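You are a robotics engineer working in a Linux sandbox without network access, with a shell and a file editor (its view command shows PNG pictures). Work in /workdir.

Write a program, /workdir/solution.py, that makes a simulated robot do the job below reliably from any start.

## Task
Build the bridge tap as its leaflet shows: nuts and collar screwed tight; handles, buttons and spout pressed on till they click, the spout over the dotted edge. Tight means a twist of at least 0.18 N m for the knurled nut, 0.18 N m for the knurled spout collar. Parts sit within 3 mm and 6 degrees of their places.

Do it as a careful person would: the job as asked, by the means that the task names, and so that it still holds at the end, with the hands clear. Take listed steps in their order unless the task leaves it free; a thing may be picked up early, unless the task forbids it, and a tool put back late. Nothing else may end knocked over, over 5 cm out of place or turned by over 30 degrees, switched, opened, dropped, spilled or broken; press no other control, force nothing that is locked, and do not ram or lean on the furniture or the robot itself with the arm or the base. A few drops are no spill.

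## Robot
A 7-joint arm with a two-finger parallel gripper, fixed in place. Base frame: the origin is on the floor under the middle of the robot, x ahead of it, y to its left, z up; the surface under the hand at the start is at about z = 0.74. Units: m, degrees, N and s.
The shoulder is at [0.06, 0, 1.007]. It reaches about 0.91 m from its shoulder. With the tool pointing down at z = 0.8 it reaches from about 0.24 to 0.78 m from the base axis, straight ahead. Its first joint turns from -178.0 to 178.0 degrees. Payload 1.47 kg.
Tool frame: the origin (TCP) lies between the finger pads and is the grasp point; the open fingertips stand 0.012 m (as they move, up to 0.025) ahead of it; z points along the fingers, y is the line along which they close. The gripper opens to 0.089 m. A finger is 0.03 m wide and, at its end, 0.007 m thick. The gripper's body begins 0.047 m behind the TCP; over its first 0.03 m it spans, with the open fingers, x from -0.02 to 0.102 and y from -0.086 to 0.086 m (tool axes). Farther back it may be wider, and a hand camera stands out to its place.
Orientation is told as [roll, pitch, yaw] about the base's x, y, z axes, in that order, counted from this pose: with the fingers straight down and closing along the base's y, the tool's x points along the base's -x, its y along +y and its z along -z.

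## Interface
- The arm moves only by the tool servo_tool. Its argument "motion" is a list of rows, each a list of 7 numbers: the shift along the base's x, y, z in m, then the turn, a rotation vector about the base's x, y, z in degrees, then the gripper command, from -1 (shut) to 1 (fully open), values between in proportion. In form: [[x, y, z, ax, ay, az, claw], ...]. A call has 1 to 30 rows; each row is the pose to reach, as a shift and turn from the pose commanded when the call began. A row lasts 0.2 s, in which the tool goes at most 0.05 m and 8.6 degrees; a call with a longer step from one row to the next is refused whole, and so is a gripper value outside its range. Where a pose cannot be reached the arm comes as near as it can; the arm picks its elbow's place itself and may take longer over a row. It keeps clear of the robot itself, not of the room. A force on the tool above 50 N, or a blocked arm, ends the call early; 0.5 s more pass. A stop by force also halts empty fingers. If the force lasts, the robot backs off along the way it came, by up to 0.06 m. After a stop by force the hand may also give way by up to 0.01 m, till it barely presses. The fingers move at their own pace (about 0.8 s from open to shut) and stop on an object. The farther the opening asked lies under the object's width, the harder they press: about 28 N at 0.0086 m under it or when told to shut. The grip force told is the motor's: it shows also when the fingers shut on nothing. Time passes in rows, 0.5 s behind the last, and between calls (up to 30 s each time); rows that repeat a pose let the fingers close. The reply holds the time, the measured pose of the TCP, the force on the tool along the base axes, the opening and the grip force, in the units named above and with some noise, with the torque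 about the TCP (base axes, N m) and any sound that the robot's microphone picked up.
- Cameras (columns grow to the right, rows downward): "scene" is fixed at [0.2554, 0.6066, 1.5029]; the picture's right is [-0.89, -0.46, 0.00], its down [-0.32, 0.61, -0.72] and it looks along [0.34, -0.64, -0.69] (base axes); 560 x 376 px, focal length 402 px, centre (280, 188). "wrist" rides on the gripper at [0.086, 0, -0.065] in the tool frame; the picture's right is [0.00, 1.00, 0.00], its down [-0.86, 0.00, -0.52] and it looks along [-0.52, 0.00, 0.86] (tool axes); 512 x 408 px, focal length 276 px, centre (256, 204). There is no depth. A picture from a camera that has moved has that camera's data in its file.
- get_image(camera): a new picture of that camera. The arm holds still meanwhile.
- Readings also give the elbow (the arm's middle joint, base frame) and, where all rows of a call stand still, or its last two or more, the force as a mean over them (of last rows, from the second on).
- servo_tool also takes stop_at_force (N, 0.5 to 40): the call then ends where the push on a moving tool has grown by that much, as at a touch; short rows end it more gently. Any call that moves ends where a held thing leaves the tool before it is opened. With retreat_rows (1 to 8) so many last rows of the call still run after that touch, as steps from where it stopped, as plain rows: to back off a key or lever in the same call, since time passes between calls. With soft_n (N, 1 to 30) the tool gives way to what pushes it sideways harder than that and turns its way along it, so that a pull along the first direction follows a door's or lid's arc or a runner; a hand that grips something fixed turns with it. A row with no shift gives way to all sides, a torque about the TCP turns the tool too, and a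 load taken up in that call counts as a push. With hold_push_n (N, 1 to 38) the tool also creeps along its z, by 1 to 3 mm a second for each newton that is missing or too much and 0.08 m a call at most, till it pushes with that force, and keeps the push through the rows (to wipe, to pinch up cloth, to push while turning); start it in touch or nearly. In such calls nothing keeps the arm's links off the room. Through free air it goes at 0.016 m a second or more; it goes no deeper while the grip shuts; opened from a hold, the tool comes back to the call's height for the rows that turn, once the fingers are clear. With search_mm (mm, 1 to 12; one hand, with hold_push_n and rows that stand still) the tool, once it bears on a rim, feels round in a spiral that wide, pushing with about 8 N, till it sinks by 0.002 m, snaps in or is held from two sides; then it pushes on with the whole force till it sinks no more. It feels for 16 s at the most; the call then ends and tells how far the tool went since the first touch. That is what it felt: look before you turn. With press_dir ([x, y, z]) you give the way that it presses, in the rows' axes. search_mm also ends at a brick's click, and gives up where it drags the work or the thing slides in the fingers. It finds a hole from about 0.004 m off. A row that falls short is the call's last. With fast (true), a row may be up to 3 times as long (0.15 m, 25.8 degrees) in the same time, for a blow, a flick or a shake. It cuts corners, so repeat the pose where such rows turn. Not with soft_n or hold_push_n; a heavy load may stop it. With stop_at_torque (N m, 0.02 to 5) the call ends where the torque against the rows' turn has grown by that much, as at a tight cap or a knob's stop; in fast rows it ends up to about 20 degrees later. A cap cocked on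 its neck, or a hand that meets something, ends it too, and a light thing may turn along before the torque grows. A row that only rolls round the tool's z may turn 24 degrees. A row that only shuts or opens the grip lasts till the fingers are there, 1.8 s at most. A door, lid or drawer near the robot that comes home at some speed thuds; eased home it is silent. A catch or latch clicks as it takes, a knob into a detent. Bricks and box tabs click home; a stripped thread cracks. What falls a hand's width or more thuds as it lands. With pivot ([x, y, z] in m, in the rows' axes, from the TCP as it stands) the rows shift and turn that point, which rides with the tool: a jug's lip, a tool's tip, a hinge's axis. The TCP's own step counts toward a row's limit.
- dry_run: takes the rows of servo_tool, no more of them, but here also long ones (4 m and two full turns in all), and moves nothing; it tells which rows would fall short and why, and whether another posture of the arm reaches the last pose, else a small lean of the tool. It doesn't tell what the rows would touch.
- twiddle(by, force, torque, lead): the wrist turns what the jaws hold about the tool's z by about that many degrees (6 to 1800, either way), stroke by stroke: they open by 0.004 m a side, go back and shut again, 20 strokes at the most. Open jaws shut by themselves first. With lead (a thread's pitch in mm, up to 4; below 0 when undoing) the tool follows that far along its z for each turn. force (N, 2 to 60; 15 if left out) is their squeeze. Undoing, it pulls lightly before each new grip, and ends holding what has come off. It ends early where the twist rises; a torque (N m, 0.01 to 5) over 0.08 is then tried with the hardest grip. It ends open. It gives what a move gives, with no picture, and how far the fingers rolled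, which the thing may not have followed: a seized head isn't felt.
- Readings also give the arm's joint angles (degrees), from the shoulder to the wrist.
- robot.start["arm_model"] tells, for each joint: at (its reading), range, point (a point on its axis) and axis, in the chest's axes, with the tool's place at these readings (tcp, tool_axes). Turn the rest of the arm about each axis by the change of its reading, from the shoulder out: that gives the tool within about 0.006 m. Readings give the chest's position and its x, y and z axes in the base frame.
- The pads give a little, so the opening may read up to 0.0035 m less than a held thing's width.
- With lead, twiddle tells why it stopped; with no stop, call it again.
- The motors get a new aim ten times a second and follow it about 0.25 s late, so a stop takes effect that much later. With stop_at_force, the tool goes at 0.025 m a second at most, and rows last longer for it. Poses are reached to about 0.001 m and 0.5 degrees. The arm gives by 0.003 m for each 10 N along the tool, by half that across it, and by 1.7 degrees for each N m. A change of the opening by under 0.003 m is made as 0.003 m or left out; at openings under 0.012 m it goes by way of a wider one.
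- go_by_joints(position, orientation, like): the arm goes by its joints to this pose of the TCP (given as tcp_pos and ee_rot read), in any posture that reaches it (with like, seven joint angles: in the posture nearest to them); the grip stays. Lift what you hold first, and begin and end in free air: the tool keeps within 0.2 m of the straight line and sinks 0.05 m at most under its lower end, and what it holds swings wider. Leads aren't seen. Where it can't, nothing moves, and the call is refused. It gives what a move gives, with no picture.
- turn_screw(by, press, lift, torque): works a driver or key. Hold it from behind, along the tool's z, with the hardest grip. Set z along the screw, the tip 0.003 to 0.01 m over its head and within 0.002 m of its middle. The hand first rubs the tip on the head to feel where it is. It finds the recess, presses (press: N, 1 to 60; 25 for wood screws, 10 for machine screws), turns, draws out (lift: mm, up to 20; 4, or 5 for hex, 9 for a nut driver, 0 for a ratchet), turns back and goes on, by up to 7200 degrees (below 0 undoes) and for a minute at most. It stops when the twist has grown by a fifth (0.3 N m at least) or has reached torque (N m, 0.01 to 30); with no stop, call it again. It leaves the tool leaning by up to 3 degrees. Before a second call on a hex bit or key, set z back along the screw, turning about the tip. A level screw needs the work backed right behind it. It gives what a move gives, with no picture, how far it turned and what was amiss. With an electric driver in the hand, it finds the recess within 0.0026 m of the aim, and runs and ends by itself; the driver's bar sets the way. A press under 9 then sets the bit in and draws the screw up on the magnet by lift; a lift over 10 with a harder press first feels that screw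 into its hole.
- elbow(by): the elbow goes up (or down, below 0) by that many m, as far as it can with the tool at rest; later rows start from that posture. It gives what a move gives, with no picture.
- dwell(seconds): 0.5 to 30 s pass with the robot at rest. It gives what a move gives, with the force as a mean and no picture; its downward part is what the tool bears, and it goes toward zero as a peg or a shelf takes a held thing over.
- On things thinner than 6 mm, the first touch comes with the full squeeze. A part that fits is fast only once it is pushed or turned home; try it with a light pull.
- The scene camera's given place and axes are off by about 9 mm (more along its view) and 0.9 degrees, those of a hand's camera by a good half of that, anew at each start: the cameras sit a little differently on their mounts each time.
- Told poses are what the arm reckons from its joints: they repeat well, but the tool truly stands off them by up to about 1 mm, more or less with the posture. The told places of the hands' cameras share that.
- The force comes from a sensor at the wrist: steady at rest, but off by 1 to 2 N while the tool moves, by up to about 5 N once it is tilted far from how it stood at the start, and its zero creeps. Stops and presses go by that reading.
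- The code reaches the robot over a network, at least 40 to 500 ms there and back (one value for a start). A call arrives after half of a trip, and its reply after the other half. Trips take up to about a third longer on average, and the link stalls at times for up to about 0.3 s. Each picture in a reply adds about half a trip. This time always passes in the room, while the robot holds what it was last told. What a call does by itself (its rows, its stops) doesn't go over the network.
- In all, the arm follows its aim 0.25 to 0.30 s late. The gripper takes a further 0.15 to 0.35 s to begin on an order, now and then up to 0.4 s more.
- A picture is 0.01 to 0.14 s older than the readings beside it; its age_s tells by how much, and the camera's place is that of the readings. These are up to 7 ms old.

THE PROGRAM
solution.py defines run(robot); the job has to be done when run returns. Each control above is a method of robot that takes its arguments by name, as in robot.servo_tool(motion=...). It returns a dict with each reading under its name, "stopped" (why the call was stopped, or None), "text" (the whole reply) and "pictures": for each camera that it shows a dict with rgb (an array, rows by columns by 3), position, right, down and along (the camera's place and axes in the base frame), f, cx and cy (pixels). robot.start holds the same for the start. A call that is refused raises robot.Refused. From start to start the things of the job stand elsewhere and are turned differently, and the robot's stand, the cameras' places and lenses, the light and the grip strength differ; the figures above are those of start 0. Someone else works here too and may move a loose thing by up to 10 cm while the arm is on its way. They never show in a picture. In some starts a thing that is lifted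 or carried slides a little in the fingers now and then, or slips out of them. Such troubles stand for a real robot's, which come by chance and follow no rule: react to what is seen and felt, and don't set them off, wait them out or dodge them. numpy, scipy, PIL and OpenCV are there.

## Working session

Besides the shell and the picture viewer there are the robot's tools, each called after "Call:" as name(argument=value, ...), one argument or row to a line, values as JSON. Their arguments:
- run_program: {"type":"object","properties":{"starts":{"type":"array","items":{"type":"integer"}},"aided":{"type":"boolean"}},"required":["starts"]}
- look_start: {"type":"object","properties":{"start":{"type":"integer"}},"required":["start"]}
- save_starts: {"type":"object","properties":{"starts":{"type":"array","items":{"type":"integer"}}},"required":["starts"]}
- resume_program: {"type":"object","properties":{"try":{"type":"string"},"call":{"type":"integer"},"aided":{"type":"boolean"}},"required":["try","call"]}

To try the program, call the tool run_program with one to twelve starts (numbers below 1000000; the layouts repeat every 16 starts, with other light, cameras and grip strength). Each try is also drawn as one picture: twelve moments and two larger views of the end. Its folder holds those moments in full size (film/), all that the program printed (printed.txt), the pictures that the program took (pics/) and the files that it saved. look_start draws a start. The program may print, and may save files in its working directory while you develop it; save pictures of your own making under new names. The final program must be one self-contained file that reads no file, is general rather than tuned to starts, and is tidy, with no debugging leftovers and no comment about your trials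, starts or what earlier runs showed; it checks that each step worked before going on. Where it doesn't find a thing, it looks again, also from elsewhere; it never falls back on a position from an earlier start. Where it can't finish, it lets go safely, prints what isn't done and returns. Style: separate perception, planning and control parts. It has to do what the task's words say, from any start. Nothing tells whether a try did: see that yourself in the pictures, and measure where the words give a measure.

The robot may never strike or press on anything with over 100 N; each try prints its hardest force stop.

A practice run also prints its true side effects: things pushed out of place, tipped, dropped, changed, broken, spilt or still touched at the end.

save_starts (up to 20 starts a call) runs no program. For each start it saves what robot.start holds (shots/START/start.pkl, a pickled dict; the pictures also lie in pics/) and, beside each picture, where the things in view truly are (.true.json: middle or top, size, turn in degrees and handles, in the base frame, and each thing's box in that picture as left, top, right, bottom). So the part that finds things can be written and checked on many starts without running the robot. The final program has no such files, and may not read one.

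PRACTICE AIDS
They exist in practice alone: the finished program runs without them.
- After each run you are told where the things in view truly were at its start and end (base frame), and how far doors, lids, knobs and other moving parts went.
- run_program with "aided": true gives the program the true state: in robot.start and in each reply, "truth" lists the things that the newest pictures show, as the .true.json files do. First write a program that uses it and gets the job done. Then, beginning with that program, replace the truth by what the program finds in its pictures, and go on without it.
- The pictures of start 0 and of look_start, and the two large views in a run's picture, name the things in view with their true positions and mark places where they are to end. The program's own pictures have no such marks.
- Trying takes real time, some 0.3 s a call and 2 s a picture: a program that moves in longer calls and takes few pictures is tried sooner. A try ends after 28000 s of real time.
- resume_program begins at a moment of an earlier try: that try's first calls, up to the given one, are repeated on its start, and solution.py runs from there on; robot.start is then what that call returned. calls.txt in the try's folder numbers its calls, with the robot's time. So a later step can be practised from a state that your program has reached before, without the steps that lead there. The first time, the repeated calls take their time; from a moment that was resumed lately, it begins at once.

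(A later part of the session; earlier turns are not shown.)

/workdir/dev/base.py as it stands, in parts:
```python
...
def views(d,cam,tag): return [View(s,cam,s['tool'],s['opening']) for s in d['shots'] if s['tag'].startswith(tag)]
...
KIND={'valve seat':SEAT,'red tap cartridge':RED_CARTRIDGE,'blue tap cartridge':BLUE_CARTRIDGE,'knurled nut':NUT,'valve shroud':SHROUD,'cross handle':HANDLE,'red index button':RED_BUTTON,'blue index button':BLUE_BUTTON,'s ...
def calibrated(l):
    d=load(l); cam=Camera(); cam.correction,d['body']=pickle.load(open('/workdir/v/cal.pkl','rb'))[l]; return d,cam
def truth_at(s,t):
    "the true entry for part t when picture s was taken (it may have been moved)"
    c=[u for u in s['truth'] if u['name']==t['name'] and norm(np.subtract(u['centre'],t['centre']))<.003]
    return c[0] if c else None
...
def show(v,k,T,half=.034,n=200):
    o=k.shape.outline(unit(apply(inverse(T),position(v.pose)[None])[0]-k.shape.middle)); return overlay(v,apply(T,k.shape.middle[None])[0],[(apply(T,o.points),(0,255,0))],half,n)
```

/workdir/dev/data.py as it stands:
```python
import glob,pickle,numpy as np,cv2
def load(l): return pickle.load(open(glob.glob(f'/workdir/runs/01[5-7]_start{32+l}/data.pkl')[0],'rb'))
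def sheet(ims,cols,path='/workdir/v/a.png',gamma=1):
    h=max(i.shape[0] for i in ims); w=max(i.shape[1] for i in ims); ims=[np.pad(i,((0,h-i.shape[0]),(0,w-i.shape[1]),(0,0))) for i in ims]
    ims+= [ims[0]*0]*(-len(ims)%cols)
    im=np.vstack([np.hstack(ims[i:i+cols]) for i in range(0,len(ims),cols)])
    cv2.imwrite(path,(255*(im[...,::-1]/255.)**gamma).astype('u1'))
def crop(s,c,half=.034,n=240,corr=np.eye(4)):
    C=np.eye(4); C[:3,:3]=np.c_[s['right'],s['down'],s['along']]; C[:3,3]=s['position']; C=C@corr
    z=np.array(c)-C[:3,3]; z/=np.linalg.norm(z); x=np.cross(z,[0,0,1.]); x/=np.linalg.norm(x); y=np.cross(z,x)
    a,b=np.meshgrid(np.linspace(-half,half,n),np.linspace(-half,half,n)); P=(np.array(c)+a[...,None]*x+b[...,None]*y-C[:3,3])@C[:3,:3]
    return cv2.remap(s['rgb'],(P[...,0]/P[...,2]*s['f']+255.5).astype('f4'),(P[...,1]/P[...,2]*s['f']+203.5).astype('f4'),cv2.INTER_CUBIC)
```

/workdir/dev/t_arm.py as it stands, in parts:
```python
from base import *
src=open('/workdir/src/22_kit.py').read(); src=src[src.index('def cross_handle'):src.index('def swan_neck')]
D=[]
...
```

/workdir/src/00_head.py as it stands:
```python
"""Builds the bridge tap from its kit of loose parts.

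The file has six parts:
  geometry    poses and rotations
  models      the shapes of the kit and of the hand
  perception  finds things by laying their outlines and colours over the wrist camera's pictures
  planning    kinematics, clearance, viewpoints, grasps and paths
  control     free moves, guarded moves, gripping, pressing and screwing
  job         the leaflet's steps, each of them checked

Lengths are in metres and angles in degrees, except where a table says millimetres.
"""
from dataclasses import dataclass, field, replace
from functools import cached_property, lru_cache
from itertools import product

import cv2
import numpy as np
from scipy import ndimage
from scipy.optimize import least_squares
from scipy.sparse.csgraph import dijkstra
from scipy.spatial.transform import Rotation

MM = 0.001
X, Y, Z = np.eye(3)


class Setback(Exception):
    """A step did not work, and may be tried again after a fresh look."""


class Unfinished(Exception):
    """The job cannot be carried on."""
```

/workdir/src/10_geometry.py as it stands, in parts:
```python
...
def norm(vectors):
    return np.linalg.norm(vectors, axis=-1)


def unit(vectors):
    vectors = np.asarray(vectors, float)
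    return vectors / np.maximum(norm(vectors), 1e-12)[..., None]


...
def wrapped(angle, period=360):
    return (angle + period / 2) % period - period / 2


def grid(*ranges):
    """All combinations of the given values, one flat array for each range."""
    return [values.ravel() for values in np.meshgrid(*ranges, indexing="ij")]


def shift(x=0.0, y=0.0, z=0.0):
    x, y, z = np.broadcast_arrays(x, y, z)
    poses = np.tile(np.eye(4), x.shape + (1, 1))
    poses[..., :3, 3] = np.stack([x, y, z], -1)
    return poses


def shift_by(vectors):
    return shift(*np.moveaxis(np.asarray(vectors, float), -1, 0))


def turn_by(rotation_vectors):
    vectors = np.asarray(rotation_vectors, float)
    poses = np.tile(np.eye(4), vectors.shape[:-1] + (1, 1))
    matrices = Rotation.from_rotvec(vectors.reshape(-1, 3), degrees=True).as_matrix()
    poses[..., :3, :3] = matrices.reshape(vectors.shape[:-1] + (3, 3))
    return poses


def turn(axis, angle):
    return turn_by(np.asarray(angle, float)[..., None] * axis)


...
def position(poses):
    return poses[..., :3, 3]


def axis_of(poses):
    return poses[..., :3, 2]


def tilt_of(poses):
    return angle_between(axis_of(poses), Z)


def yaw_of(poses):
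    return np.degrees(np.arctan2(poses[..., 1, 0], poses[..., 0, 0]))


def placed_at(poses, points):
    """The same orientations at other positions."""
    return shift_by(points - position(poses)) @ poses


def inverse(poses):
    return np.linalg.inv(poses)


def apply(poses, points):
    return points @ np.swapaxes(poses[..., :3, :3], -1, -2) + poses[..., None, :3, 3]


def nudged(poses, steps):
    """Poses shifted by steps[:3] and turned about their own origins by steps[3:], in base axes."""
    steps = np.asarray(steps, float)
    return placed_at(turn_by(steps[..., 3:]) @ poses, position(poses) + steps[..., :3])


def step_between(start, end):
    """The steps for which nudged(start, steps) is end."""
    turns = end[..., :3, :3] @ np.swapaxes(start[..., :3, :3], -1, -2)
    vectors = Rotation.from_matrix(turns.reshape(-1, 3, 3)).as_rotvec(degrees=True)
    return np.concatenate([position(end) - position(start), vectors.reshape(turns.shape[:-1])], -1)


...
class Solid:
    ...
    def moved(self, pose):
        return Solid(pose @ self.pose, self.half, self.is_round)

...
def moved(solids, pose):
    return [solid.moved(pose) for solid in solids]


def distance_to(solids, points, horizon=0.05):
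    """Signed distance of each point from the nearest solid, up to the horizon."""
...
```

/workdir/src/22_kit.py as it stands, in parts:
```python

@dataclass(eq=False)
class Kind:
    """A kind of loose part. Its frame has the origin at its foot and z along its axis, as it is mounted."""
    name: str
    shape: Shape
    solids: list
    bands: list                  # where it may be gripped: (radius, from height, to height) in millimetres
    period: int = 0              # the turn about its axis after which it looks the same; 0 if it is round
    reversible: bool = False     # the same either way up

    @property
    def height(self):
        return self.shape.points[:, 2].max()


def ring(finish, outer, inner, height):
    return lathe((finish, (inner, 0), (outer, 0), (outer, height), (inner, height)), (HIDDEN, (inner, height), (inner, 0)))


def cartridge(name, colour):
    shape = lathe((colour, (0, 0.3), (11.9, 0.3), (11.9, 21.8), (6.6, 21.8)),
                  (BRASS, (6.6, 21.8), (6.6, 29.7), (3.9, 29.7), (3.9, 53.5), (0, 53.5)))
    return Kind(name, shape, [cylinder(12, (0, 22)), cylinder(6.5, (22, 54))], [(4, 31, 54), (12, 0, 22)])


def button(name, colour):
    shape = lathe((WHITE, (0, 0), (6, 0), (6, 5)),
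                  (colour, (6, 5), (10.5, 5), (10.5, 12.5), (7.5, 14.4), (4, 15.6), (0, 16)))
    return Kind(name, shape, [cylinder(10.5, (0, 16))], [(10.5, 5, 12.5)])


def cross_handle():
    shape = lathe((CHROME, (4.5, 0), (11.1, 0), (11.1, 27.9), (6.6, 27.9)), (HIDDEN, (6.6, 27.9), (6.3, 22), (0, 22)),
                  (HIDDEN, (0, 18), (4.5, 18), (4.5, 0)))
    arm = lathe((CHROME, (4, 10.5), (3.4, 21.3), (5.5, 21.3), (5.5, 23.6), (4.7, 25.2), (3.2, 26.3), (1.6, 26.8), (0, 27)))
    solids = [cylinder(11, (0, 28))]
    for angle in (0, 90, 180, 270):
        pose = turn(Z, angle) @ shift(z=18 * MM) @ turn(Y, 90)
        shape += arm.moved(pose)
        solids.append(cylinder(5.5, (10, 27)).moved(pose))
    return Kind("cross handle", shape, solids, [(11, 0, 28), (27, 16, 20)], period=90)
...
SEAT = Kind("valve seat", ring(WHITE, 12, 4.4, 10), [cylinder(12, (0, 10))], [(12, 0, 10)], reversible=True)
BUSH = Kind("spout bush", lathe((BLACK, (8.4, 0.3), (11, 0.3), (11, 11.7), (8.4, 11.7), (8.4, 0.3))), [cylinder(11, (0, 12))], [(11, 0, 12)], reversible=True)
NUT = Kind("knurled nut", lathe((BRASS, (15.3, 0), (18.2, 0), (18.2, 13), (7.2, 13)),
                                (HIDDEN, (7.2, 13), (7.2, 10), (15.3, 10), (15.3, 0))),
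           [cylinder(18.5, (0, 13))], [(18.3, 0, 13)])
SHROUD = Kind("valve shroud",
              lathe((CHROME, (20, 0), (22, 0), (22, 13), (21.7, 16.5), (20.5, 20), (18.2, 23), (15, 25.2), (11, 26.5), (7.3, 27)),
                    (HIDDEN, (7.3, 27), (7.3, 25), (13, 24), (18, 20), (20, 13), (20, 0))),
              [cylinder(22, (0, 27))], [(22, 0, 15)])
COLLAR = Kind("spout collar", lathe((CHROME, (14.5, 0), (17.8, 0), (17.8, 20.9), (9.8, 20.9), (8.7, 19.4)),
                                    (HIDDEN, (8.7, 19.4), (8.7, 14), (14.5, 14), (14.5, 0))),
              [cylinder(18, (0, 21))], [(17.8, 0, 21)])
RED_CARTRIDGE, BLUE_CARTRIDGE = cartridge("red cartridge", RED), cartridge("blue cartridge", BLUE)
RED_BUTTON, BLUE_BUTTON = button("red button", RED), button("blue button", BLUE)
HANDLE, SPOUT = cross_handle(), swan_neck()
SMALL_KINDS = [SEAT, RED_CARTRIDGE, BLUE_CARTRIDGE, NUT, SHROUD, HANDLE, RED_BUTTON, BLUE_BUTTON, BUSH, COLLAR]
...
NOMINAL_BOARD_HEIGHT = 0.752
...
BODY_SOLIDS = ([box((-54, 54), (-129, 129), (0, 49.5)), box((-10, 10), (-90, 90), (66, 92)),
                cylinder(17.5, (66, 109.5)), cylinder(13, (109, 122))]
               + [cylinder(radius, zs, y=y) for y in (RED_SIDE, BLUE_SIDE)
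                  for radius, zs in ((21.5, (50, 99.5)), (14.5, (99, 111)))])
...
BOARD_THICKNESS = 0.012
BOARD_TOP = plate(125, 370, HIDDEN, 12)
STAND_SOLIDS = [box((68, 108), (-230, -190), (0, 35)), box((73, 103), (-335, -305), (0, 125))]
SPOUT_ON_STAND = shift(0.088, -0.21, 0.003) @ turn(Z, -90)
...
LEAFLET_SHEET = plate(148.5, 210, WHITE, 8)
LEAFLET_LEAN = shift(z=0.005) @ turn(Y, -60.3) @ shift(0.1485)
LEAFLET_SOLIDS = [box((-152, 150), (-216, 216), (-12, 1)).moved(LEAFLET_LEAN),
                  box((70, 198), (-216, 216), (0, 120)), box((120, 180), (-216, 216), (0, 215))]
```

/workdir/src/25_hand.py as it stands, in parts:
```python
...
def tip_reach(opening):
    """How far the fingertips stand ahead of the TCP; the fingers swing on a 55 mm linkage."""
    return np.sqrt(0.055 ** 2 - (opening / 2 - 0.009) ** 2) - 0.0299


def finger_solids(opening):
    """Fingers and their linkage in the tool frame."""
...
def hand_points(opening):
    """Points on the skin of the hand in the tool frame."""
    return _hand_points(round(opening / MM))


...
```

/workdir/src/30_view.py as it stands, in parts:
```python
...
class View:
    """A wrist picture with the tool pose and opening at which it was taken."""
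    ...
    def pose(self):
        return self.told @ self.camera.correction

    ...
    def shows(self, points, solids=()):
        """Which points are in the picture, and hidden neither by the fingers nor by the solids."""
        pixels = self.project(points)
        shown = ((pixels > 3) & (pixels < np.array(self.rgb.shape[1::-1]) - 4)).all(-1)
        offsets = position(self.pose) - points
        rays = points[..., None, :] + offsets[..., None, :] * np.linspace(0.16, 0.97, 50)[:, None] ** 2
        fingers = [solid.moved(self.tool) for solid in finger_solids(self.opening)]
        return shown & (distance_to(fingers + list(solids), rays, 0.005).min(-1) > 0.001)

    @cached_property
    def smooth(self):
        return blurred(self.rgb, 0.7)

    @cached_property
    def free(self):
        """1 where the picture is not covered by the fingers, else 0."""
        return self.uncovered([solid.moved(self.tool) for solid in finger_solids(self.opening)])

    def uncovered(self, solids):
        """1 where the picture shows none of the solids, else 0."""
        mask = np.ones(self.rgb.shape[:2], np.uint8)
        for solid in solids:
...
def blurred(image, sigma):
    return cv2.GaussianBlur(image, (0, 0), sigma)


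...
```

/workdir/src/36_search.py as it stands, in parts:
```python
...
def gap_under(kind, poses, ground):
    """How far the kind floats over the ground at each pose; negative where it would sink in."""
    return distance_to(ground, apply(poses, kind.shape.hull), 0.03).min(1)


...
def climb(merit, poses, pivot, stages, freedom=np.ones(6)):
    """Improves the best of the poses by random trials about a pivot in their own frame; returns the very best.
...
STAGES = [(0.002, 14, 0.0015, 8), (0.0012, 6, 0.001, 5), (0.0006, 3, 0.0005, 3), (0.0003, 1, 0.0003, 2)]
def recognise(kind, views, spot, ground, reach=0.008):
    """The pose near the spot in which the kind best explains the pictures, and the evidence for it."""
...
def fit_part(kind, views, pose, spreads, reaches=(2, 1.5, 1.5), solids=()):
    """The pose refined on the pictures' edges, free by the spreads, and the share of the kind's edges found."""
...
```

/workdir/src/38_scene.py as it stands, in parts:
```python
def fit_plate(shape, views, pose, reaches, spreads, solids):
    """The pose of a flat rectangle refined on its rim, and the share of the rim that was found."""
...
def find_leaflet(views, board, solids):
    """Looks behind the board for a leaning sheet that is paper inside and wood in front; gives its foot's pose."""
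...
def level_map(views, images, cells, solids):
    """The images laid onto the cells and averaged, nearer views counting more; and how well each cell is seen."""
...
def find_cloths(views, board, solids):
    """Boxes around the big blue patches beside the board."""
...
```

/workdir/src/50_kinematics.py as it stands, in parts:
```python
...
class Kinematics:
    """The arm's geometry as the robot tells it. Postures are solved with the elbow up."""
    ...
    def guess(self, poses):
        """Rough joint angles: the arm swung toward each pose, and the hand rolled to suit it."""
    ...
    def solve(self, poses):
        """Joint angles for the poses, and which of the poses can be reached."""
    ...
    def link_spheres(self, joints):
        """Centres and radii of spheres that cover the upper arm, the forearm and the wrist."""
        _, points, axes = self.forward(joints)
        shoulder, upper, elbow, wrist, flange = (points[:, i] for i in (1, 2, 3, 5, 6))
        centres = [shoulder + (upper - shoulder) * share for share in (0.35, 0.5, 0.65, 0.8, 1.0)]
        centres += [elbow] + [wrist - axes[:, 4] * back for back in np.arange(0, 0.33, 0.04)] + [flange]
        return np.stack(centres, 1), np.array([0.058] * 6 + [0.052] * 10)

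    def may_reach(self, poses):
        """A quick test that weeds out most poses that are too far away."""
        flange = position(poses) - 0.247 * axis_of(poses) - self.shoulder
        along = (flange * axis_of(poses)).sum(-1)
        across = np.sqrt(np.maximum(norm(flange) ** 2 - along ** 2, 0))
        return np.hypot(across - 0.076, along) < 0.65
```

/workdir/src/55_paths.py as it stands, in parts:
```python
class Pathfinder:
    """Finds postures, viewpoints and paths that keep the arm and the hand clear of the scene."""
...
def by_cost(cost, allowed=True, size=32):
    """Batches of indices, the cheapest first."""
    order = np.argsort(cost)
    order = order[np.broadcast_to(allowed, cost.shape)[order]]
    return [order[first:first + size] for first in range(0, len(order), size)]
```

View /workdir/v/a.png

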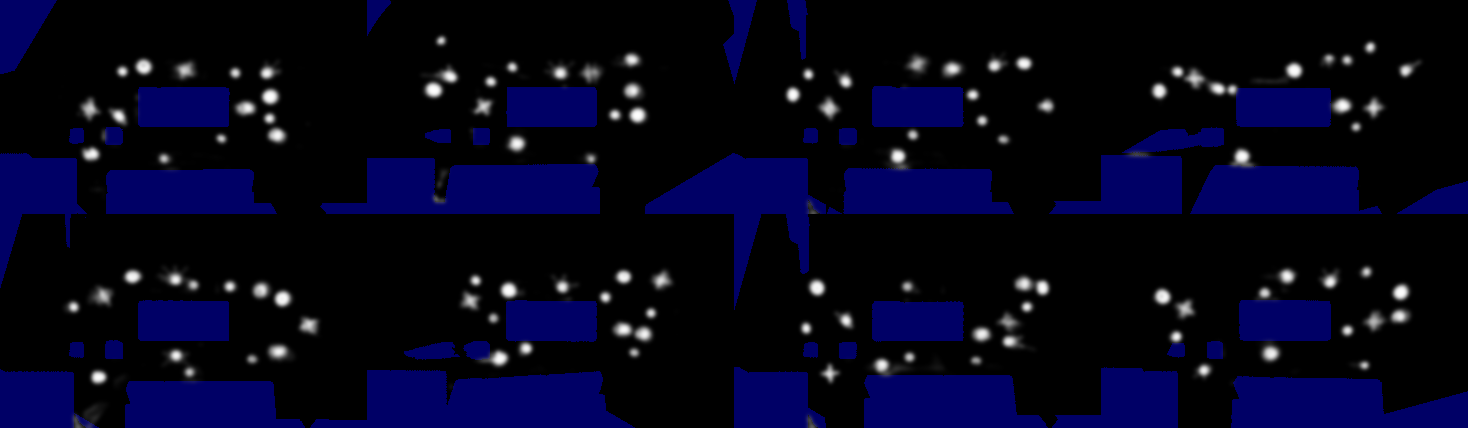

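```bash
cd /workdir; python3 - <<'E'
p='/workdir/src/38_scene.py'; s=open(p).read()
s=s[:s.index('@dataclass(eq=False)\nclass Part')]
s+='''@dataclass(eq=False)
class Part:
    kind: Kind
    pose: np.ndarray
    evidence: dict = field(default_factory=dict)      # for each kind that it was compared with
    inspected: bool = False                           # seen from close by

    @property
    def solids(self):
        return moved(self.kind.solids, self.pose)

    @property
    def middle(self):
        return apply(self.pose, self.kind.shape.middle[None])[0]

    @property
    def stands(self):
        return tilt_of(self.pose) < 1


class Scene:
    """What is known of the workplace."""

    LEAST_EVIDENCE = 35

    def __init__(self):
        self.body = None
        self.board = None
        self.surroundings = []
        self.loose = []
        self.mounted = []            # parts whose poses are given in the body's frame
        self.unknown_below = NOMINAL_BOARD_HEIGHT + 0.27

    def ground(self):
        """The table, the board and the body's slab."""
        if self.board is None:
            return []
        return [box((-1500, 1500), (-1500, 1500), (-100, -BOARD_THICKNESS / MM)).moved(self.board),
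                box((-125, 125), (-370, 370), (-40, 0)).moved(self.board), BODY_SOLIDS[0].moved(self.body)]

    def tap(self):
        """The body with what is mounted on it."""
        return moved(BODY_SOLIDS + [solid for part in self.mounted for solid in part.solids], self.body)

    def fixtures(self):
        spouts = [solid for part in self.loose if part.kind is SPOUT for solid in part.solids]
        return self.tap() + moved(STAND_SOLIDS, self.board) + self.surroundings + spouts

    def standing(self, without=None):
        """Everything that stands on the ground, but for one loose part."""
        if self.board is None:
            return []
        return (self.tap() + moved(STAND_SOLIDS, self.board) + self.surroundings
                + [solid for part in self.loose if part is not without for solid in part.solids])

    def solids(self, without=None):
        return self.ground()[:2] + self.standing(without)

    def map_fixtures(self, views):
        """Finds the board, the spout on its stand, the leaflet and any cloth."""
        solids = moved(BODY_SOLIDS + STAND_SOLIDS + moved(SPOUT.solids, SPOUT_ON_STAND), self.body)
        self.board, _ = fit_plate(BOARD_TOP, views, self.body, (10, 6, 3, 2), [0.01, 0.01, 1e-4, 0.01, 0.01, 2], solids)
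        sheet, _ = fit_plate(LEAFLET_SHEET, views, find_leaflet(views, self.board, solids) @ LEAFLET_LEAN,
                             (10, 7, 5, 3, 2), [0.01, 0.01, 0.003, 0.5, 0.5, 2], solids)
        leaflet = moved(LEAFLET_SOLIDS, sheet @ inverse(LEAFLET_LEAN))
        self.surroundings = leaflet + find_cloths(views, self.board, solids + leaflet)
        self.loose = [Part(SPOUT, self.board @ SPOUT_ON_STAND)]

    def map_parts(self, views, hiding=(), least_seen=0.2):
        """Forgets the small parts whose places the pictures show bare, and takes in those that are new."""
        size = 0.003
        x, y = np.meshgrid(np.arange(-0.34, 0.34, size), np.arange(-0.56, 0.56, size), indexing="ij")
        cells = apply(self.board, np.stack([x, y, 0 * x + 0.005], -1))
        fixtures = self.fixtures() + list(hiding)
        foreign, seen = level_map(views, [view.foreign for view in views], cells, fixtures)
        seen = seen > least_seen
        foreign = blurred(foreign * seen, 0.006 / size)
        for part in list(self.loose):
            near = norm((cells - part.middle)[..., :2]) < 0.014
            if part.kind is not SPOUT and near.any() and seen[near].all() and foreign[near].max() < 0.15:
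                self.loose.remove(part)
        peaks = (foreign == ndimage.maximum_filter(foreign, 7)) & (foreign > 0.36)
        for spot in cells[peaks][np.argsort(-foreign[peaks])]:
            showing = [view for view in views if view.shows(spot[None], fixtures)[0]]
            if showing and not self._explains(spot, showing):
                showing.sort(key=lambda view: norm(position(view.pose) - spot))
                part = self.identify(showing[:3], spot)
                if part and all(norm(part.middle - other.middle) > 0.02 for other in self.loose):
                    self.loose.append(part)

    def _explains(self, spot, views):
        """Whether one of the cameras sees a known part in front of the spot."""
        rays = np.array([spot + np.arange(-0.02, 0.06, 0.004)[:, None] * unit(position(view.pose) - spot) for view in views])
        return distance_to([solid for part in self.loose for solid in part.solids], rays).min() < 0.005

    def identify(self, views, spot, reach=0.008):
        """The part at the spot that best explains the pictures, or None."""
        poses, evidence = {}, {}
        for kind in SMALL_KINDS:
            poses[kind], evidence[kind] = recognise(kind, views, spot, self.ground(), reach)
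        kind = max(evidence, key=evidence.get)
        return Part(kind, poses[kind], evidence) if evidence[kind] > self.LEAST_EVIDENCE else None

    def refine(self, part, views):
        """Fits a loose part's pose closely; one that is nearly upright is taken to stand on the ground."""
        kind, solids = part.kind, self.standing(part)
        middle = shift_by(kind.shape.middle)
        if kind.reversible and tilt_of(part.pose) > 90:
            part.pose = part.pose @ middle @ turn(Y, 180) @ inverse(middle)
        if not part.stands:
            part.pose, _ = fit_part(kind, views, part.pose, [0.001] * 3 + [4] * 3, solids=solids)
        if tilt_of(part.pose) < 10:
            levels = np.array([solid.pose[2, 3] + solid.half[2] for solid in self.ground()])
            level = levels[np.abs(levels - part.pose[2, 3]).argmin()]
            upright = placed_at(turn(Z, yaw_of(part.pose)), part.middle * [1, 1, 0] + level * Z)
            spreads = [0.002, 0.002, 1e-4, 0.001, 0.001, 4 if kind.period else 0.001]
            part.pose, _ = fit_part(kind, views, upright, spreads, (3, 2, 1.5), solids)
'''
open(p,'w').write(s)
p='/workdir/src/22_kit.py'; s=open(p).read()
s=s.replace('''    @property
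    def height(self):
        return self.shape.points[:, 2].max()
''','''    @cached_property
    def skin(self):
        """A few hundred points that outline it."""
        return np.concatenate([self.shape.hull, self.shape.points[::len(self.shape.points) // 240]])
''')
open(p,'w').write(s)
p='/workdir/src/36_search.py'; s=open(p).read()
s+='''

def locate_held(kind, expected, view):
    """The pose, in the tool frame, of a part that may have slid or swung between the pads; and the evidence."""
    middle = kind.shape.middle
    centre = expected @ shift_by(middle)

    def merit(poses, blur):
        change = np.abs(step_between(centre, poses @ shift_by(middle)))
        return evidence(kind.shape, view.tool @ poses, view, blur) - change @ [2 / MM, 0, 1 / MM, 0, 0.7, 0]

    x, z, swing = grid(np.arange(-6, 7, 2) * MM, np.arange(-4, 15, 2) * MM, np.arange(-30, 31, 10))
    seeds = nudged(centre, np.stack([x, 0 * x, z, 0 * x, swing, 0 * x], -1)) @ shift_by(-middle)
    return climb(merit, seeds, middle, STAGES[1:], np.array([1, 0, 1, 0, 1, 0]))
'''
open(p,'w').write(s)
E
cat > src/58_grasps.py <<'E'

@dataclass
class Grasp:
    pose: np.ndarray      # of the tool, in the part's frame
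    width: float          # of the part between the pads
    opening: float        # of the fingers as they come and go


def pad_holds(kind, leans):
    """Ways to hold the kind with the pads closing along its y: tool poses in its frame, widths and costs."""
    poses, widths, costs = [], [], []
    for radius, low, high in kind.bands:
        heights = np.linspace(low + 2, high - 2, max(2, int((high - low) / 16) + 2) | 1)
        lean, height, across, depth = grid(leans, heights, (-10, -5, 0, 5, 10), (3.5, 6, 10, 15))
        width = 2 * radius * MM
        poses.append(shift(z=height * MM) @ turn(Y, lean) @ DOWN @ shift(across * MM, 0, depth * MM - tip_reach(width)))
        widths.append(np.full(len(lean), width))
        costs.append(5 / depth + (across / 12) ** 2 + np.abs(height - heights.mean()) / (high - low) + 2 / radius)
    return np.concatenate(poses), np.concatenate(widths), np.concatenate(costs)


def lowest_hand_point(poses, width):
    """The height of the hand's lowest corner at each tool pose."""
    corners = np.concatenate([solid.corners() for solid in finger_solids(width) + PALM_SOLIDS])
    corners = corners[ConvexHull(corners).vertices]
    return (poses[..., 2, :3] @ corners.T).min(-1) + poses[..., 2, 3]


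def hand_fits(kind, grasp):
    """Whether the hand can come up to the part and shut with only its pads touching."""
    points = apply(inverse(grasp.pose), kind.skin)
    on_the_way = points + np.array([0, 0.01, 0.022, 0.036])[:, None, None] * Z
    return (distance_to(finger_solids(grasp.width), points).min() > -0.0008
            and distance_to(finger_solids(grasp.opening) + PALM_SOLIDS, on_the_way).min() > 0.002)


class GraspPlanner:
    """Chooses how to take a part and where to put it down."""

    STANDOFF = 0.05
    GAPS = (0.014, 0.008)      # by how much the fingers open wider than a part: where there is room, and where not
    YAWS = np.arange(0, 360, 15)

    def __init__(self, paths):
        self.paths = paths
        self.scene = paths.scene

    def room(self, tools, width, opening, without=None, lift=STANDOFF):
        """The room around the hand as it comes along its z, shuts and lifts; negative where that can't be done."""
        standing, ground = self.scene.standing(without), self.scene.ground()[:2]
        points = np.concatenate([hand_points(width), hand_points(opening)])
        room = np.where(self.paths.kinematics.may_reach(tools), 0.02, -1)
        backs = [tools @ shift(z=-back) for back in (0, self.STANDOFF, 0.022)]
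        for poses in backs + [shift(z=lift) @ tools, shift(z=lift / 2) @ tools]:
            left = np.flatnonzero(room > 0)
            if len(left):
                joints, reached = self.paths.kinematics.solve(poses[left])
                centres, radii = self.paths.kinematics.link_spheres(joints)
                hand = apply(poses[left], points)
                room[left] = np.minimum.reduce([
                    room[left], np.where(reached, 1, -1),
                    (distance_to(ground + standing, centres, 0.1) - radii).min(1) - 0.006,
                    distance_to(standing, hand, 0.025).min(1) - 0.002,
                    np.where(distance_to(ground, hand, 0.005).min(1) > 0.0012, 1, -1)])
        return room

    def upright(self, part, tips, joints):
        """A grasp along a standing part's axis, with the fingertips that high above its foot; or None."""
        width = 2 * part.kind.bands[0][0] * MM
        yaws = np.arange(0, 360, part.kind.period or 15)
        grasps = turn(Z, yaws) @ shift(z=tips + tip_reach(width)) @ DOWN
        tools = part.pose @ grasps
        for gap in self.GAPS:
            room = self.room(tools, width, width + gap, part)
            if room.max() > 0:
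                cost = self._awkwardness(tools, part.middle, joints, part) - np.minimum(room, 0.01) / 0.004
                return Grasp(grasps[np.where(room > 0, cost, np.inf).argmin()], width, width + gap)
        return None

    def _awkwardness(self, tools, target, joints, subject=None):
        """A cost for the wrist's roll, and for things between the camera at its standoff and the target."""
        roll = wrapped(self.paths.kinematics.guess(tools)[:, 6])
        cameras = apply(tools, CAMERA_PLACE[None] - self.STANDOFF * Z)
        rays = target + (cameras - target) * np.linspace(0.2, 1, 20)[:, None]
        hidden = distance_to(self.scene.standing(subject), rays).min(1) < 0.012
        return np.abs(roll - joints[6]) / 180 + (roll / 140) ** 4 + 2 * hidden

    def mounting_pose(self, kind, grasp, place, lift, joints):
        """The pose, among those that equal the place, in which the held part is best brought to the tap; or None."""
        places = place @ turn(Z, np.arange(0, 360, kind.period or 15))
        tools = places @ grasp.pose
        room = self.room(shift(z=0.006) @ tools, grasp.width, grasp.opening, lift=lift)
        cost = self._awkwardness(tools, position(place) + 0.03 * Z, joints) - room / 0.005
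        return places[np.where(room > 0, cost, np.inf).argmin()] if room.max() > 0 else None

    def _reachable_holds(self, part, leans):
        """Holds from all sides whose hand stays over the table: the turn about the part's axis, and pad_holds' three."""
        poses, widths, costs = pad_holds(part.kind, leans)
        if part.kind.period:
            spins = np.arange(0, 360, 90 if part.kind is HANDLE else 15)
        else:
            spins = self.YAWS + np.degrees(np.arctan2(part.pose[2, 1], part.pose[2, 0]))
        spin, index = grid(spins, np.arange(len(poses)))
        tools = (part.pose @ turn(Z, spins))[:, None] @ poses
        tools = tools.reshape(-1, 4, 4)
        keep = self.paths.kinematics.may_reach(tools) & (tilt_of(tools) > 100)
        for width in np.unique(widths):
            some = keep & (widths[index] == width)
            tips = np.concatenate([solid.corners() for solid in finger_solids(width + self.GAPS[1])[::5]])
            if some.any():
                keep[some] = ((lowest_hand_point(tools[some], width) > self.scene.board[2, 3] - BOARD_THICKNESS)
                              & (distance_to(self.scene.solids(part), apply(tools[some], tips), 0.005).min(1) > 0.0012))
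        index = index[keep]
        return spin[keep], poses[index], widths[index], costs[index] + (180 - tilt_of(tools[keep])) / 50

    def _workable(self, part, poses, widths, costs, lift=STANDOFF):
        """Yields the index and the Grasp of the holds that work where the part lies, the cheapest first."""
        costs = costs + np.random.default_rng(0).uniform(0, 0.5, len(costs))
        for batch in by_cost(costs, np.isfinite(costs), 16)[:60]:
            for width, gap in product(np.unique(widths[batch]), self.GAPS):
                some = [i for i in batch[widths[batch] == width] if hand_fits(part.kind, Grasp(poses[i], width, width + gap))]
                if some:
                    room = self.room(part.pose @ poses[some], width, width + gap, part, lift)
                    yield from ((i, Grasp(poses[i], width, width + gap)) for i in np.array(some)[room > 0])

    def slanted(self, part, place, lift):
        """A grasp from any side that serves both where the part lies and at its place; or None."""
        spins, poses, widths, costs = self._reachable_holds(part, np.arange(-75, 76, 15))
        poses = turn(Z, spins) @ poses
        costs = np.where(self.paths.kinematics.may_reach(shift(z=lift) @ place @ poses), costs, np.inf)
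        for _, grasp in self._workable(part, poses, widths, costs, lift):
            if self.room((place @ grasp.pose)[None], grasp.width, grasp.opening, part, lift)[0] > 0.003:
                return grasp
        return None

    def restanding(self, part):
        """A grasp and a pose on free ground that bring the part nearer to standing within reach; or None.

        A part that is too far over is first laid on its side. It may be let go a little askew or aloft.
        """
        spins, poses, widths, costs = self._reachable_holds(part, np.arange(-180, 180, 7.5))
        tilt = tilt_of(part.pose)
        for resting_tilt in [0] + [90] * bool(tilt > 120) + [tilt] * bool(tilt > 30):
            askew = np.array([0, 8, 16, -8, -16] if resting_tilt != tilt or part.stands else [0])
            pitches = np.r_[resting_tilt + askew, -resting_tilt - askew]
            attitudes = turn(Y, pitches)
            attitudes = shift(z=-apply(attitudes, part.kind.shape.hull)[..., 2].min(1)) @ attitudes
            tools = attitudes[:, None] @ poses
            aloft = np.zeros(tools.shape[:2])
            for width in np.unique(widths):
                aloft[:, widths == width] = 0.002 - lowest_hand_point(tools[:, widths == width], width)
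            aloft = np.maximum(aloft, 0)
            extra = np.abs(np.tile(askew, 2))[:, None] / 8 + aloft / 0.002 + (180 - tilt_of(tools)) / 50
            extra[aloft > 0.005] = np.inf
            best = extra.argmin(0)
            workable = self._workable(part, turn(Z, spins) @ poses, widths, costs + extra.min(0))
            for i, grasp in islice(workable, 12):
                attitude = shift(z=aloft[best[i], i]) @ attitudes[best[i]] @ turn(Z, -spins[i])
                place = self.free_place(part.kind, attitude, grasp, part)
                if place is not None:
                    return grasp, place
        return None

    def free_place(self, kind, attitude, grasp, without=None):
        """Where on open ground, well within reach, a held part can be put down in that attitude; or None."""
        x, y = grid(np.arange(-0.2, 0.201, 0.02), np.arange(-0.44, 0.441, 0.02))
        spots = apply(self.scene.board, np.stack([x, y, 0 * x], -1))
        outside = np.maximum(np.abs(x) - 0.125, np.abs(y) - 0.37)
        spots[outside > 0, 2] -= BOARD_THICKNESS
        size = norm(apply(attitude, kind.shape.hull)[:, :2]).max()
        space = distance_to(self.scene.standing(without), spots + 0.015 * Z, 0.1) - size
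        away = norm((spots - self.paths.kinematics.shoulder)[:, :2])
        cost = np.abs(away - 0.52) / 0.1 - np.minimum(space, 0.07) / 0.015 + (outside > 0) - np.minimum(np.abs(outside), 0.05) / 0.03
        cost[(np.abs(outside) < size + 0.008) | (space < 0.025) | (away > 0.67) | (away < 0.32)] = np.inf
        chosen = []
        while np.isfinite(cost).any() and len(chosen) < 6:
            chosen.append(spots[cost.argmin()])
            cost[norm(spots - chosen[-1]) < 0.06] = np.inf
        for spot in chosen:
            places = shift_by(spot) @ turn(Z, self.YAWS) @ attitude
            tools = places @ grasp.pose
            room = self.room(tools, grasp.width, grasp.opening, without)
            if room.max() > 0.004:
                outward = axis_of(tools) @ unit((spot - self.paths.kinematics.shoulder) * [1, 1, 0])
                cost = self._awkwardness(tools, spot, np.zeros(7), without) - room / 0.005 - 2 * outward
                return places[np.where(room > 0.004, cost, np.inf).argmin()]
        return None
E
sed -i 's/^from itertools import product/from itertools import islice, product/; s/^from scipy.spatial.transform import Rotation/from scipy.spatial import ConvexHull\nfrom scipy.spatial.transform import Rotation/' src/00_head.py
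cat > dev/t_plan.py <<'E'
from base import *
import os
TIPS={SEAT:4.5,RED_CARTRIDGE:32,BLUE_CARTRIDGE:32,NUT:2,SHROUD:3,HANDLE:23,RED_BUTTON:6,BLUE_BUTTON:6,BUSH:6,COLLAR:8}
def scene_of(l):
    d,cam=calibrated(l); V=views(d,cam,'high'); sc=Scene(); sc.body=d['body']; sc.map_fixtures(V); sc.unknown_below=0; f=f'/workdir/v/parts{l}.pkl'
    if not os.path.exists(f):
        out=[]
        for i,t in enumerate(d['parts']):
            k=KIND[t['name']]; W=[v for v,s in zip(views(d,cam,f'close {i} '),[s for s in d['shots'] if s['tag'].startswith(f'close {i} ')]) if truth_at(s,t)]
            if len(W)<2:
                c=np.array(t['centre']); W=sorted([View(s,cam,s['tool'],s['opening']) for s in d['shots'] if truth_at(s,t)],key=lambda v:norm(position(v.pose)-c)); W=[v for v in W if v.shows(c[None],sc.fixtures())[0]][:3]
            p=Part(k,recognise(k,W,np.array(t['centre']),sc.ground())[0]); sc.refine(p,W); out.append((t['name'],p.pose,t['tilt']))
        pickle.dump(out,open(f,'wb'))
    for n,P,t in pickle.load(open(f,'rb')): sc.loose.append(Part(KIND[n],P)); sc.loose[-1].true_tilt=t
    return d,sc
if __name__=='__main__':
  for l in map(int,sys.argv[1:]):
    d,sc=scene_of(l); kin=Kinematics(d['start']); gp=GraspPlanner(Pathfinder(kin,sc)); J=np.zeros(7); print('layout',l)
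    for k in SMALL_KINDS:
        for p in [p for p in sc.loose if p.kind is k]:
            t0=time.time(); msg=''
            for it in range(4):
                g=gp.upright(p,TIPS[k]*MM,J) if p.stands else None
                if g: msg+=' direct'+' TIGHT'*bool(g.opening-g.width<.01); break
                msg+=' [tilt %.0f R %.2f'%(tilt_of(p.pose),norm((p.middle-kin.shoulder)[:2])); r=gp.restanding(p)
                if r is None: msg+=' FAIL]'; break
                g,pl=r; loc=apply(inverse(g.pose),k.shape.middle[None])[0]
                msg+=' w%.0f gap%.0f pick %.0f place %.0f ->%.0f aloft %.0f mid(%.0f,%.0f)]'%(g.width*1e3,(g.opening-g.width)*1e3,180-tilt_of(p.pose@g.pose),180-tilt_of(pl@g.pose),tilt_of(pl),gap_under(k,pl[None],sc.ground())[0]*1e3,loc[0]*1e3,(tip_reach(g.width)-loc[2])*1e3)
                tl=tilt_of(pl); rt=0 if tl<20 else 90 if abs(tl-90)<20 else tl
                pl=placed_at(turn_by(unit(np.cross(axis_of(pl),Z)+1e-9*X)*(tl-rt))@pl,position(pl)); p.pose=shift(z=-gap_under(k,pl[None],sc.ground())[0])@pl
            if msg!=' direct' or (p.true_tilt>5 and not k.reversible): print('  ',k.name,'(%.0f)'%p.true_tilt,msg,'%.1fs'%(time.time()-t0))
            sc.loose.remove(p)
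    t0=time.time(); p=sc.loose[0]; pl=sc.body@shift(z=.095)@turn(Z,180)
    sc.mounted=[Part(HANDLE,shift(0,y*MM,.138)) for y in(90,-90)]+[Part(COLLAR,shift(z=.114))]
    g=gp.slanted(p,pl,.06); print('   spout',None if g is None else (position(g.pose)+axis_of(g.pose)*.02,axis_of(g.pose),g.pose[:3,0]),'%.1fs'%(time.time()-t0))
E
cd dev; (OMP_NUM_THREADS=1 python3 t_plan.py 4 5 6 7  > /tmp/b.txt 2>&1 ) & cd /workdir/dev; OMP_NUM_THREADS=1 python3 t_plan.py 0 1 2 3; wait; cat /tmp/b.txt
```

```text
layout 0
   red cartridge (75)  [tilt 74 R 0.76 w24 gap14 pick 16 place 16 ->74 aloft -0 mid(16,6)] [tilt 90 R 0.54 w8 gap14 pick 15 place 75 ->0 aloft -0 mid(-24,-0)] direct 0.9s
   blue cartridge (90)  [tilt 89 R 0.64 w8 gap14 pick 14 place 75 ->0 aloft -0 mid(-24,-0)] direct 0.3s
   cross handle (0)  [tilt 0 R 0.69 w54 gap14 pick 8 place 8 ->0 aloft -0 mid(1,6)] direct 0.7s
   red button (0)  [tilt 0 R 0.73 w21 gap14 pick 8 place 7 ->0 aloft -0 mid(-0,4)] direct 0.3s
   spout (array([0.001, 0.005, 0.101]), array([ 0.129,  0.483, -0.866]), array([0.224, 0.837, 0.5  ])) 1.0s
layout 1
   red cartridge (69)  [tilt 69 R 0.75 w24 gap14 pick 21 place 21 ->69 aloft -0 mid(16,6)] [tilt 69 R 0.54 w8 gap14 pick 17 place 52 ->0 aloft -0 mid(-17,1)] direct 1.1s
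   valve shroud (23)  [tilt 23 R 0.51 w44 gap14 pick 23 place 0 ->0 aloft -0 mid(-0,10)] direct 0.6s
   red button (0)  [tilt 0 R 0.75 w21 gap14 pick 8 place 8 ->0 aloft 0 mid(-5,4)] direct 0.3s
   spout (array([0.001, 0.005, 0.101]), array([ 0.129,  0.483, -0.866]), array([0.224, 0.837, 0.5  ])) 0.7s
layout 2
   spout bush (0)  [tilt 0 R 0.74 w22 gap14 pick 7 place 8 ->0 aloft 0 mid(1,2)] direct 0.3s
   spout (array([0.001, 0.005, 0.101]), array([ 0.129,  0.483, -0.866]), array([0.224, 0.837, 0.5  ])) 1.2s
layout 3
   valve seat (0)  [tilt 0 R 0.72 w24 gap14 pick 30 place 30 ->0 aloft -0 mid(11,1)] direct 3.4s
   blue cartridge (90)  [tilt 91 R 0.43 w8 gap14 pick 46 place 45 ->0 aloft -0 mid(1,-5)] direct 0.5s
   knurled nut (32)  [tilt 32 R 0.51 w37 gap14 pick 32 place 0 ->0 aloft -0 mid(0,2)] direct 0.3s
   knurled nut (37)  [tilt 38 R 0.60 w37 gap14 pick 38 place 0 ->0 aloft -0 mid(0,2)] direct 0.3s
   spout bush (0)  [tilt 0 R 0.76 w22 gap14 pick 15 place 15 ->0 aloft -0 mid(11,2)] direct 0.2s
   spout collar (90)  [tilt 90 R 0.62 w36 gap14 pick 30 place 60 ->0 aloft -0 mid(-7,2)] direct 0.3s
   spout (array([0.001, 0.002, 0.106]), array([ 0.129,  0.483, -0.866]), array([0.224, 0.837, 0.5  ])) 1.8s
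layout 4
   red cartridge (0)  [tilt 0 R 0.73 w24 gap14 pick 7 place 8 ->0 aloft -0 mid(-1,22)] direct 0.5s
   valve shroud (0)  [tilt 0 R 0.65 w44 gap14 pick 8 place 8 ->0 aloft -0 mid(-0,6)] direct 1.1s
   cross handle (56)  [tilt 55 R 0.78 FAIL] 0.1s
   blue button (180)  [tilt 179 R 0.61 w21 gap14 pick 59 place 14 ->106 aloft 0 mid(-11,3)] [tilt 90 R 0.52 w21 gap14 pick 67 place 6 ->16 aloft -0 mid(-9,4)] direct 0.6s
   spout (array([0.001, 0.005, 0.115]), array([ 0.129,  0.483, -0.866]), array([0.224, 0.837, 0.5  ])) 0.3s
layout 5
   knurled nut (0)  [tilt 0 R 0.73 w37 gap14 pick 7 place 7 ->0 aloft -0 mid(-1,2)] direct 0.5s
   valve shroud (25)  [tilt 26 R 0.46 w44 gap14 pick 26 place 0 ->0 aloft -0 mid(-0,10)] direct 0.7s
   valve shroud (0)  [tilt 0 R 0.81 w44 gap14 pick 22 place 22 ->0 aloft 0 mid(0,6)] direct 0.3s
   cross handle (0)  [tilt 0 R 0.78 w54 gap14 pick 30 place 30 ->0 aloft -0 mid(3,2)] direct 0.9s
   spout (array([0.001, 0.005, 0.101]), array([ 0.129,  0.483, -0.866]), array([0.224, 0.837, 0.5  ])) 0.1s
layout 6
   knurled nut (35)  [tilt 37 R 0.52 w37 gap14 pick 37 place 0 ->0 aloft -0 mid(0,2)] direct 0.5s
   knurled nut (38)  [tilt 38 R 0.69 w37 gap14 pick 21 place 22 ->0 aloft 0 mid(-7,2)] direct 0.3s
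   valve shroud (0)  [tilt 0 R 0.74 w44 gap14 pick 15 place 15 ->0 aloft -0 mid(0,6)] direct 0.4s
   spout collar (28)  [tilt 27 R 0.67 w36 gap14 pick 16 place 15 ->0 aloft -0 mid(2,2)] direct 0.3s
   spout (array([0.   , 0.001, 0.112]), array([ 0.129,  0.483, -0.866]), array([0.224, 0.837, 0.5  ])) 3.6s
layout 7
   valve seat (0)  [tilt 0 R 0.69 w24 gap14 pick 0 place 0 ->0 aloft -0 mid(-5,1)] direct 1.3s
   blue cartridge (90)  [tilt 89 R 0.61 w8 gap14 pick 14 place 75 ->0 aloft -0 mid(-24,-0)] direct 0.3s
   knurled nut (36)  [tilt 36 R 0.74 w37 gap14 pick 13 place 45 ->0 aloft -0 mid(-13,3)] direct 0.3s
   valve shroud (0)  [tilt 0 R 0.72 w44 gap14 pick 0 place 0 ->0 aloft 0 mid(5,12)] direct 0.6s
   red button (180)  [tilt 180 R 0.48 w21 gap14 pick 60 place 14 ->106 aloft -0 mid(-11,3)] [tilt 90 R 0.53 w21 gap14 pick 67 place 6 ->16 aloft -0 mid(-9,4)] direct 0.6s
   blue button (180)  [tilt 178 R 0.48 w21 gap14 pick 60 place 14 ->106 aloft 0 mid(-11,3)] [tilt 90 R 0.53 w21 gap14 pick 67 place 6 ->16 aloft -0 mid(-9,4)] direct 0.5s
   spout (array([0.   , 0.005, 0.101]), array([ 0.   ,  0.5  , -0.866]), array([0.   , 0.866, 0.5  ])) 0.3s
```

```bash
cd /workdir/dev; cat > t_x.py <<'E'
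from t_plan import *
ims=[]
for l,k in((4,HANDLE),(0,RED_CARTRIDGE)):
    d,sc=scene_of(l); cam=calibrated(l)[1]
    for i,p in enumerate(sc.loose[1:]):
        if p.kind is k and not p.stands:
            print(inverse(sc.board)@p.pose)
            for v in views(d,cam,f'close {i} '): ims+=[show(v,k,p.pose,.07,400)]
sheet(ims,3)
E
python3 t_x.py
```

```text
[[ 0.501 -0.31   0.808  0.131]
 [ 0.646  0.755 -0.112 -0.139]
 [-0.575  0.578  0.579 -0.003]
 [ 0.     0.     0.     1.   ]]
[[ 0.224  0.157  0.962  0.131]
 [-0.547  0.837 -0.009 -0.114]
 [-0.807 -0.524  0.273 -0.001]
 [ 0.     0.     0.     1.   ]]
```

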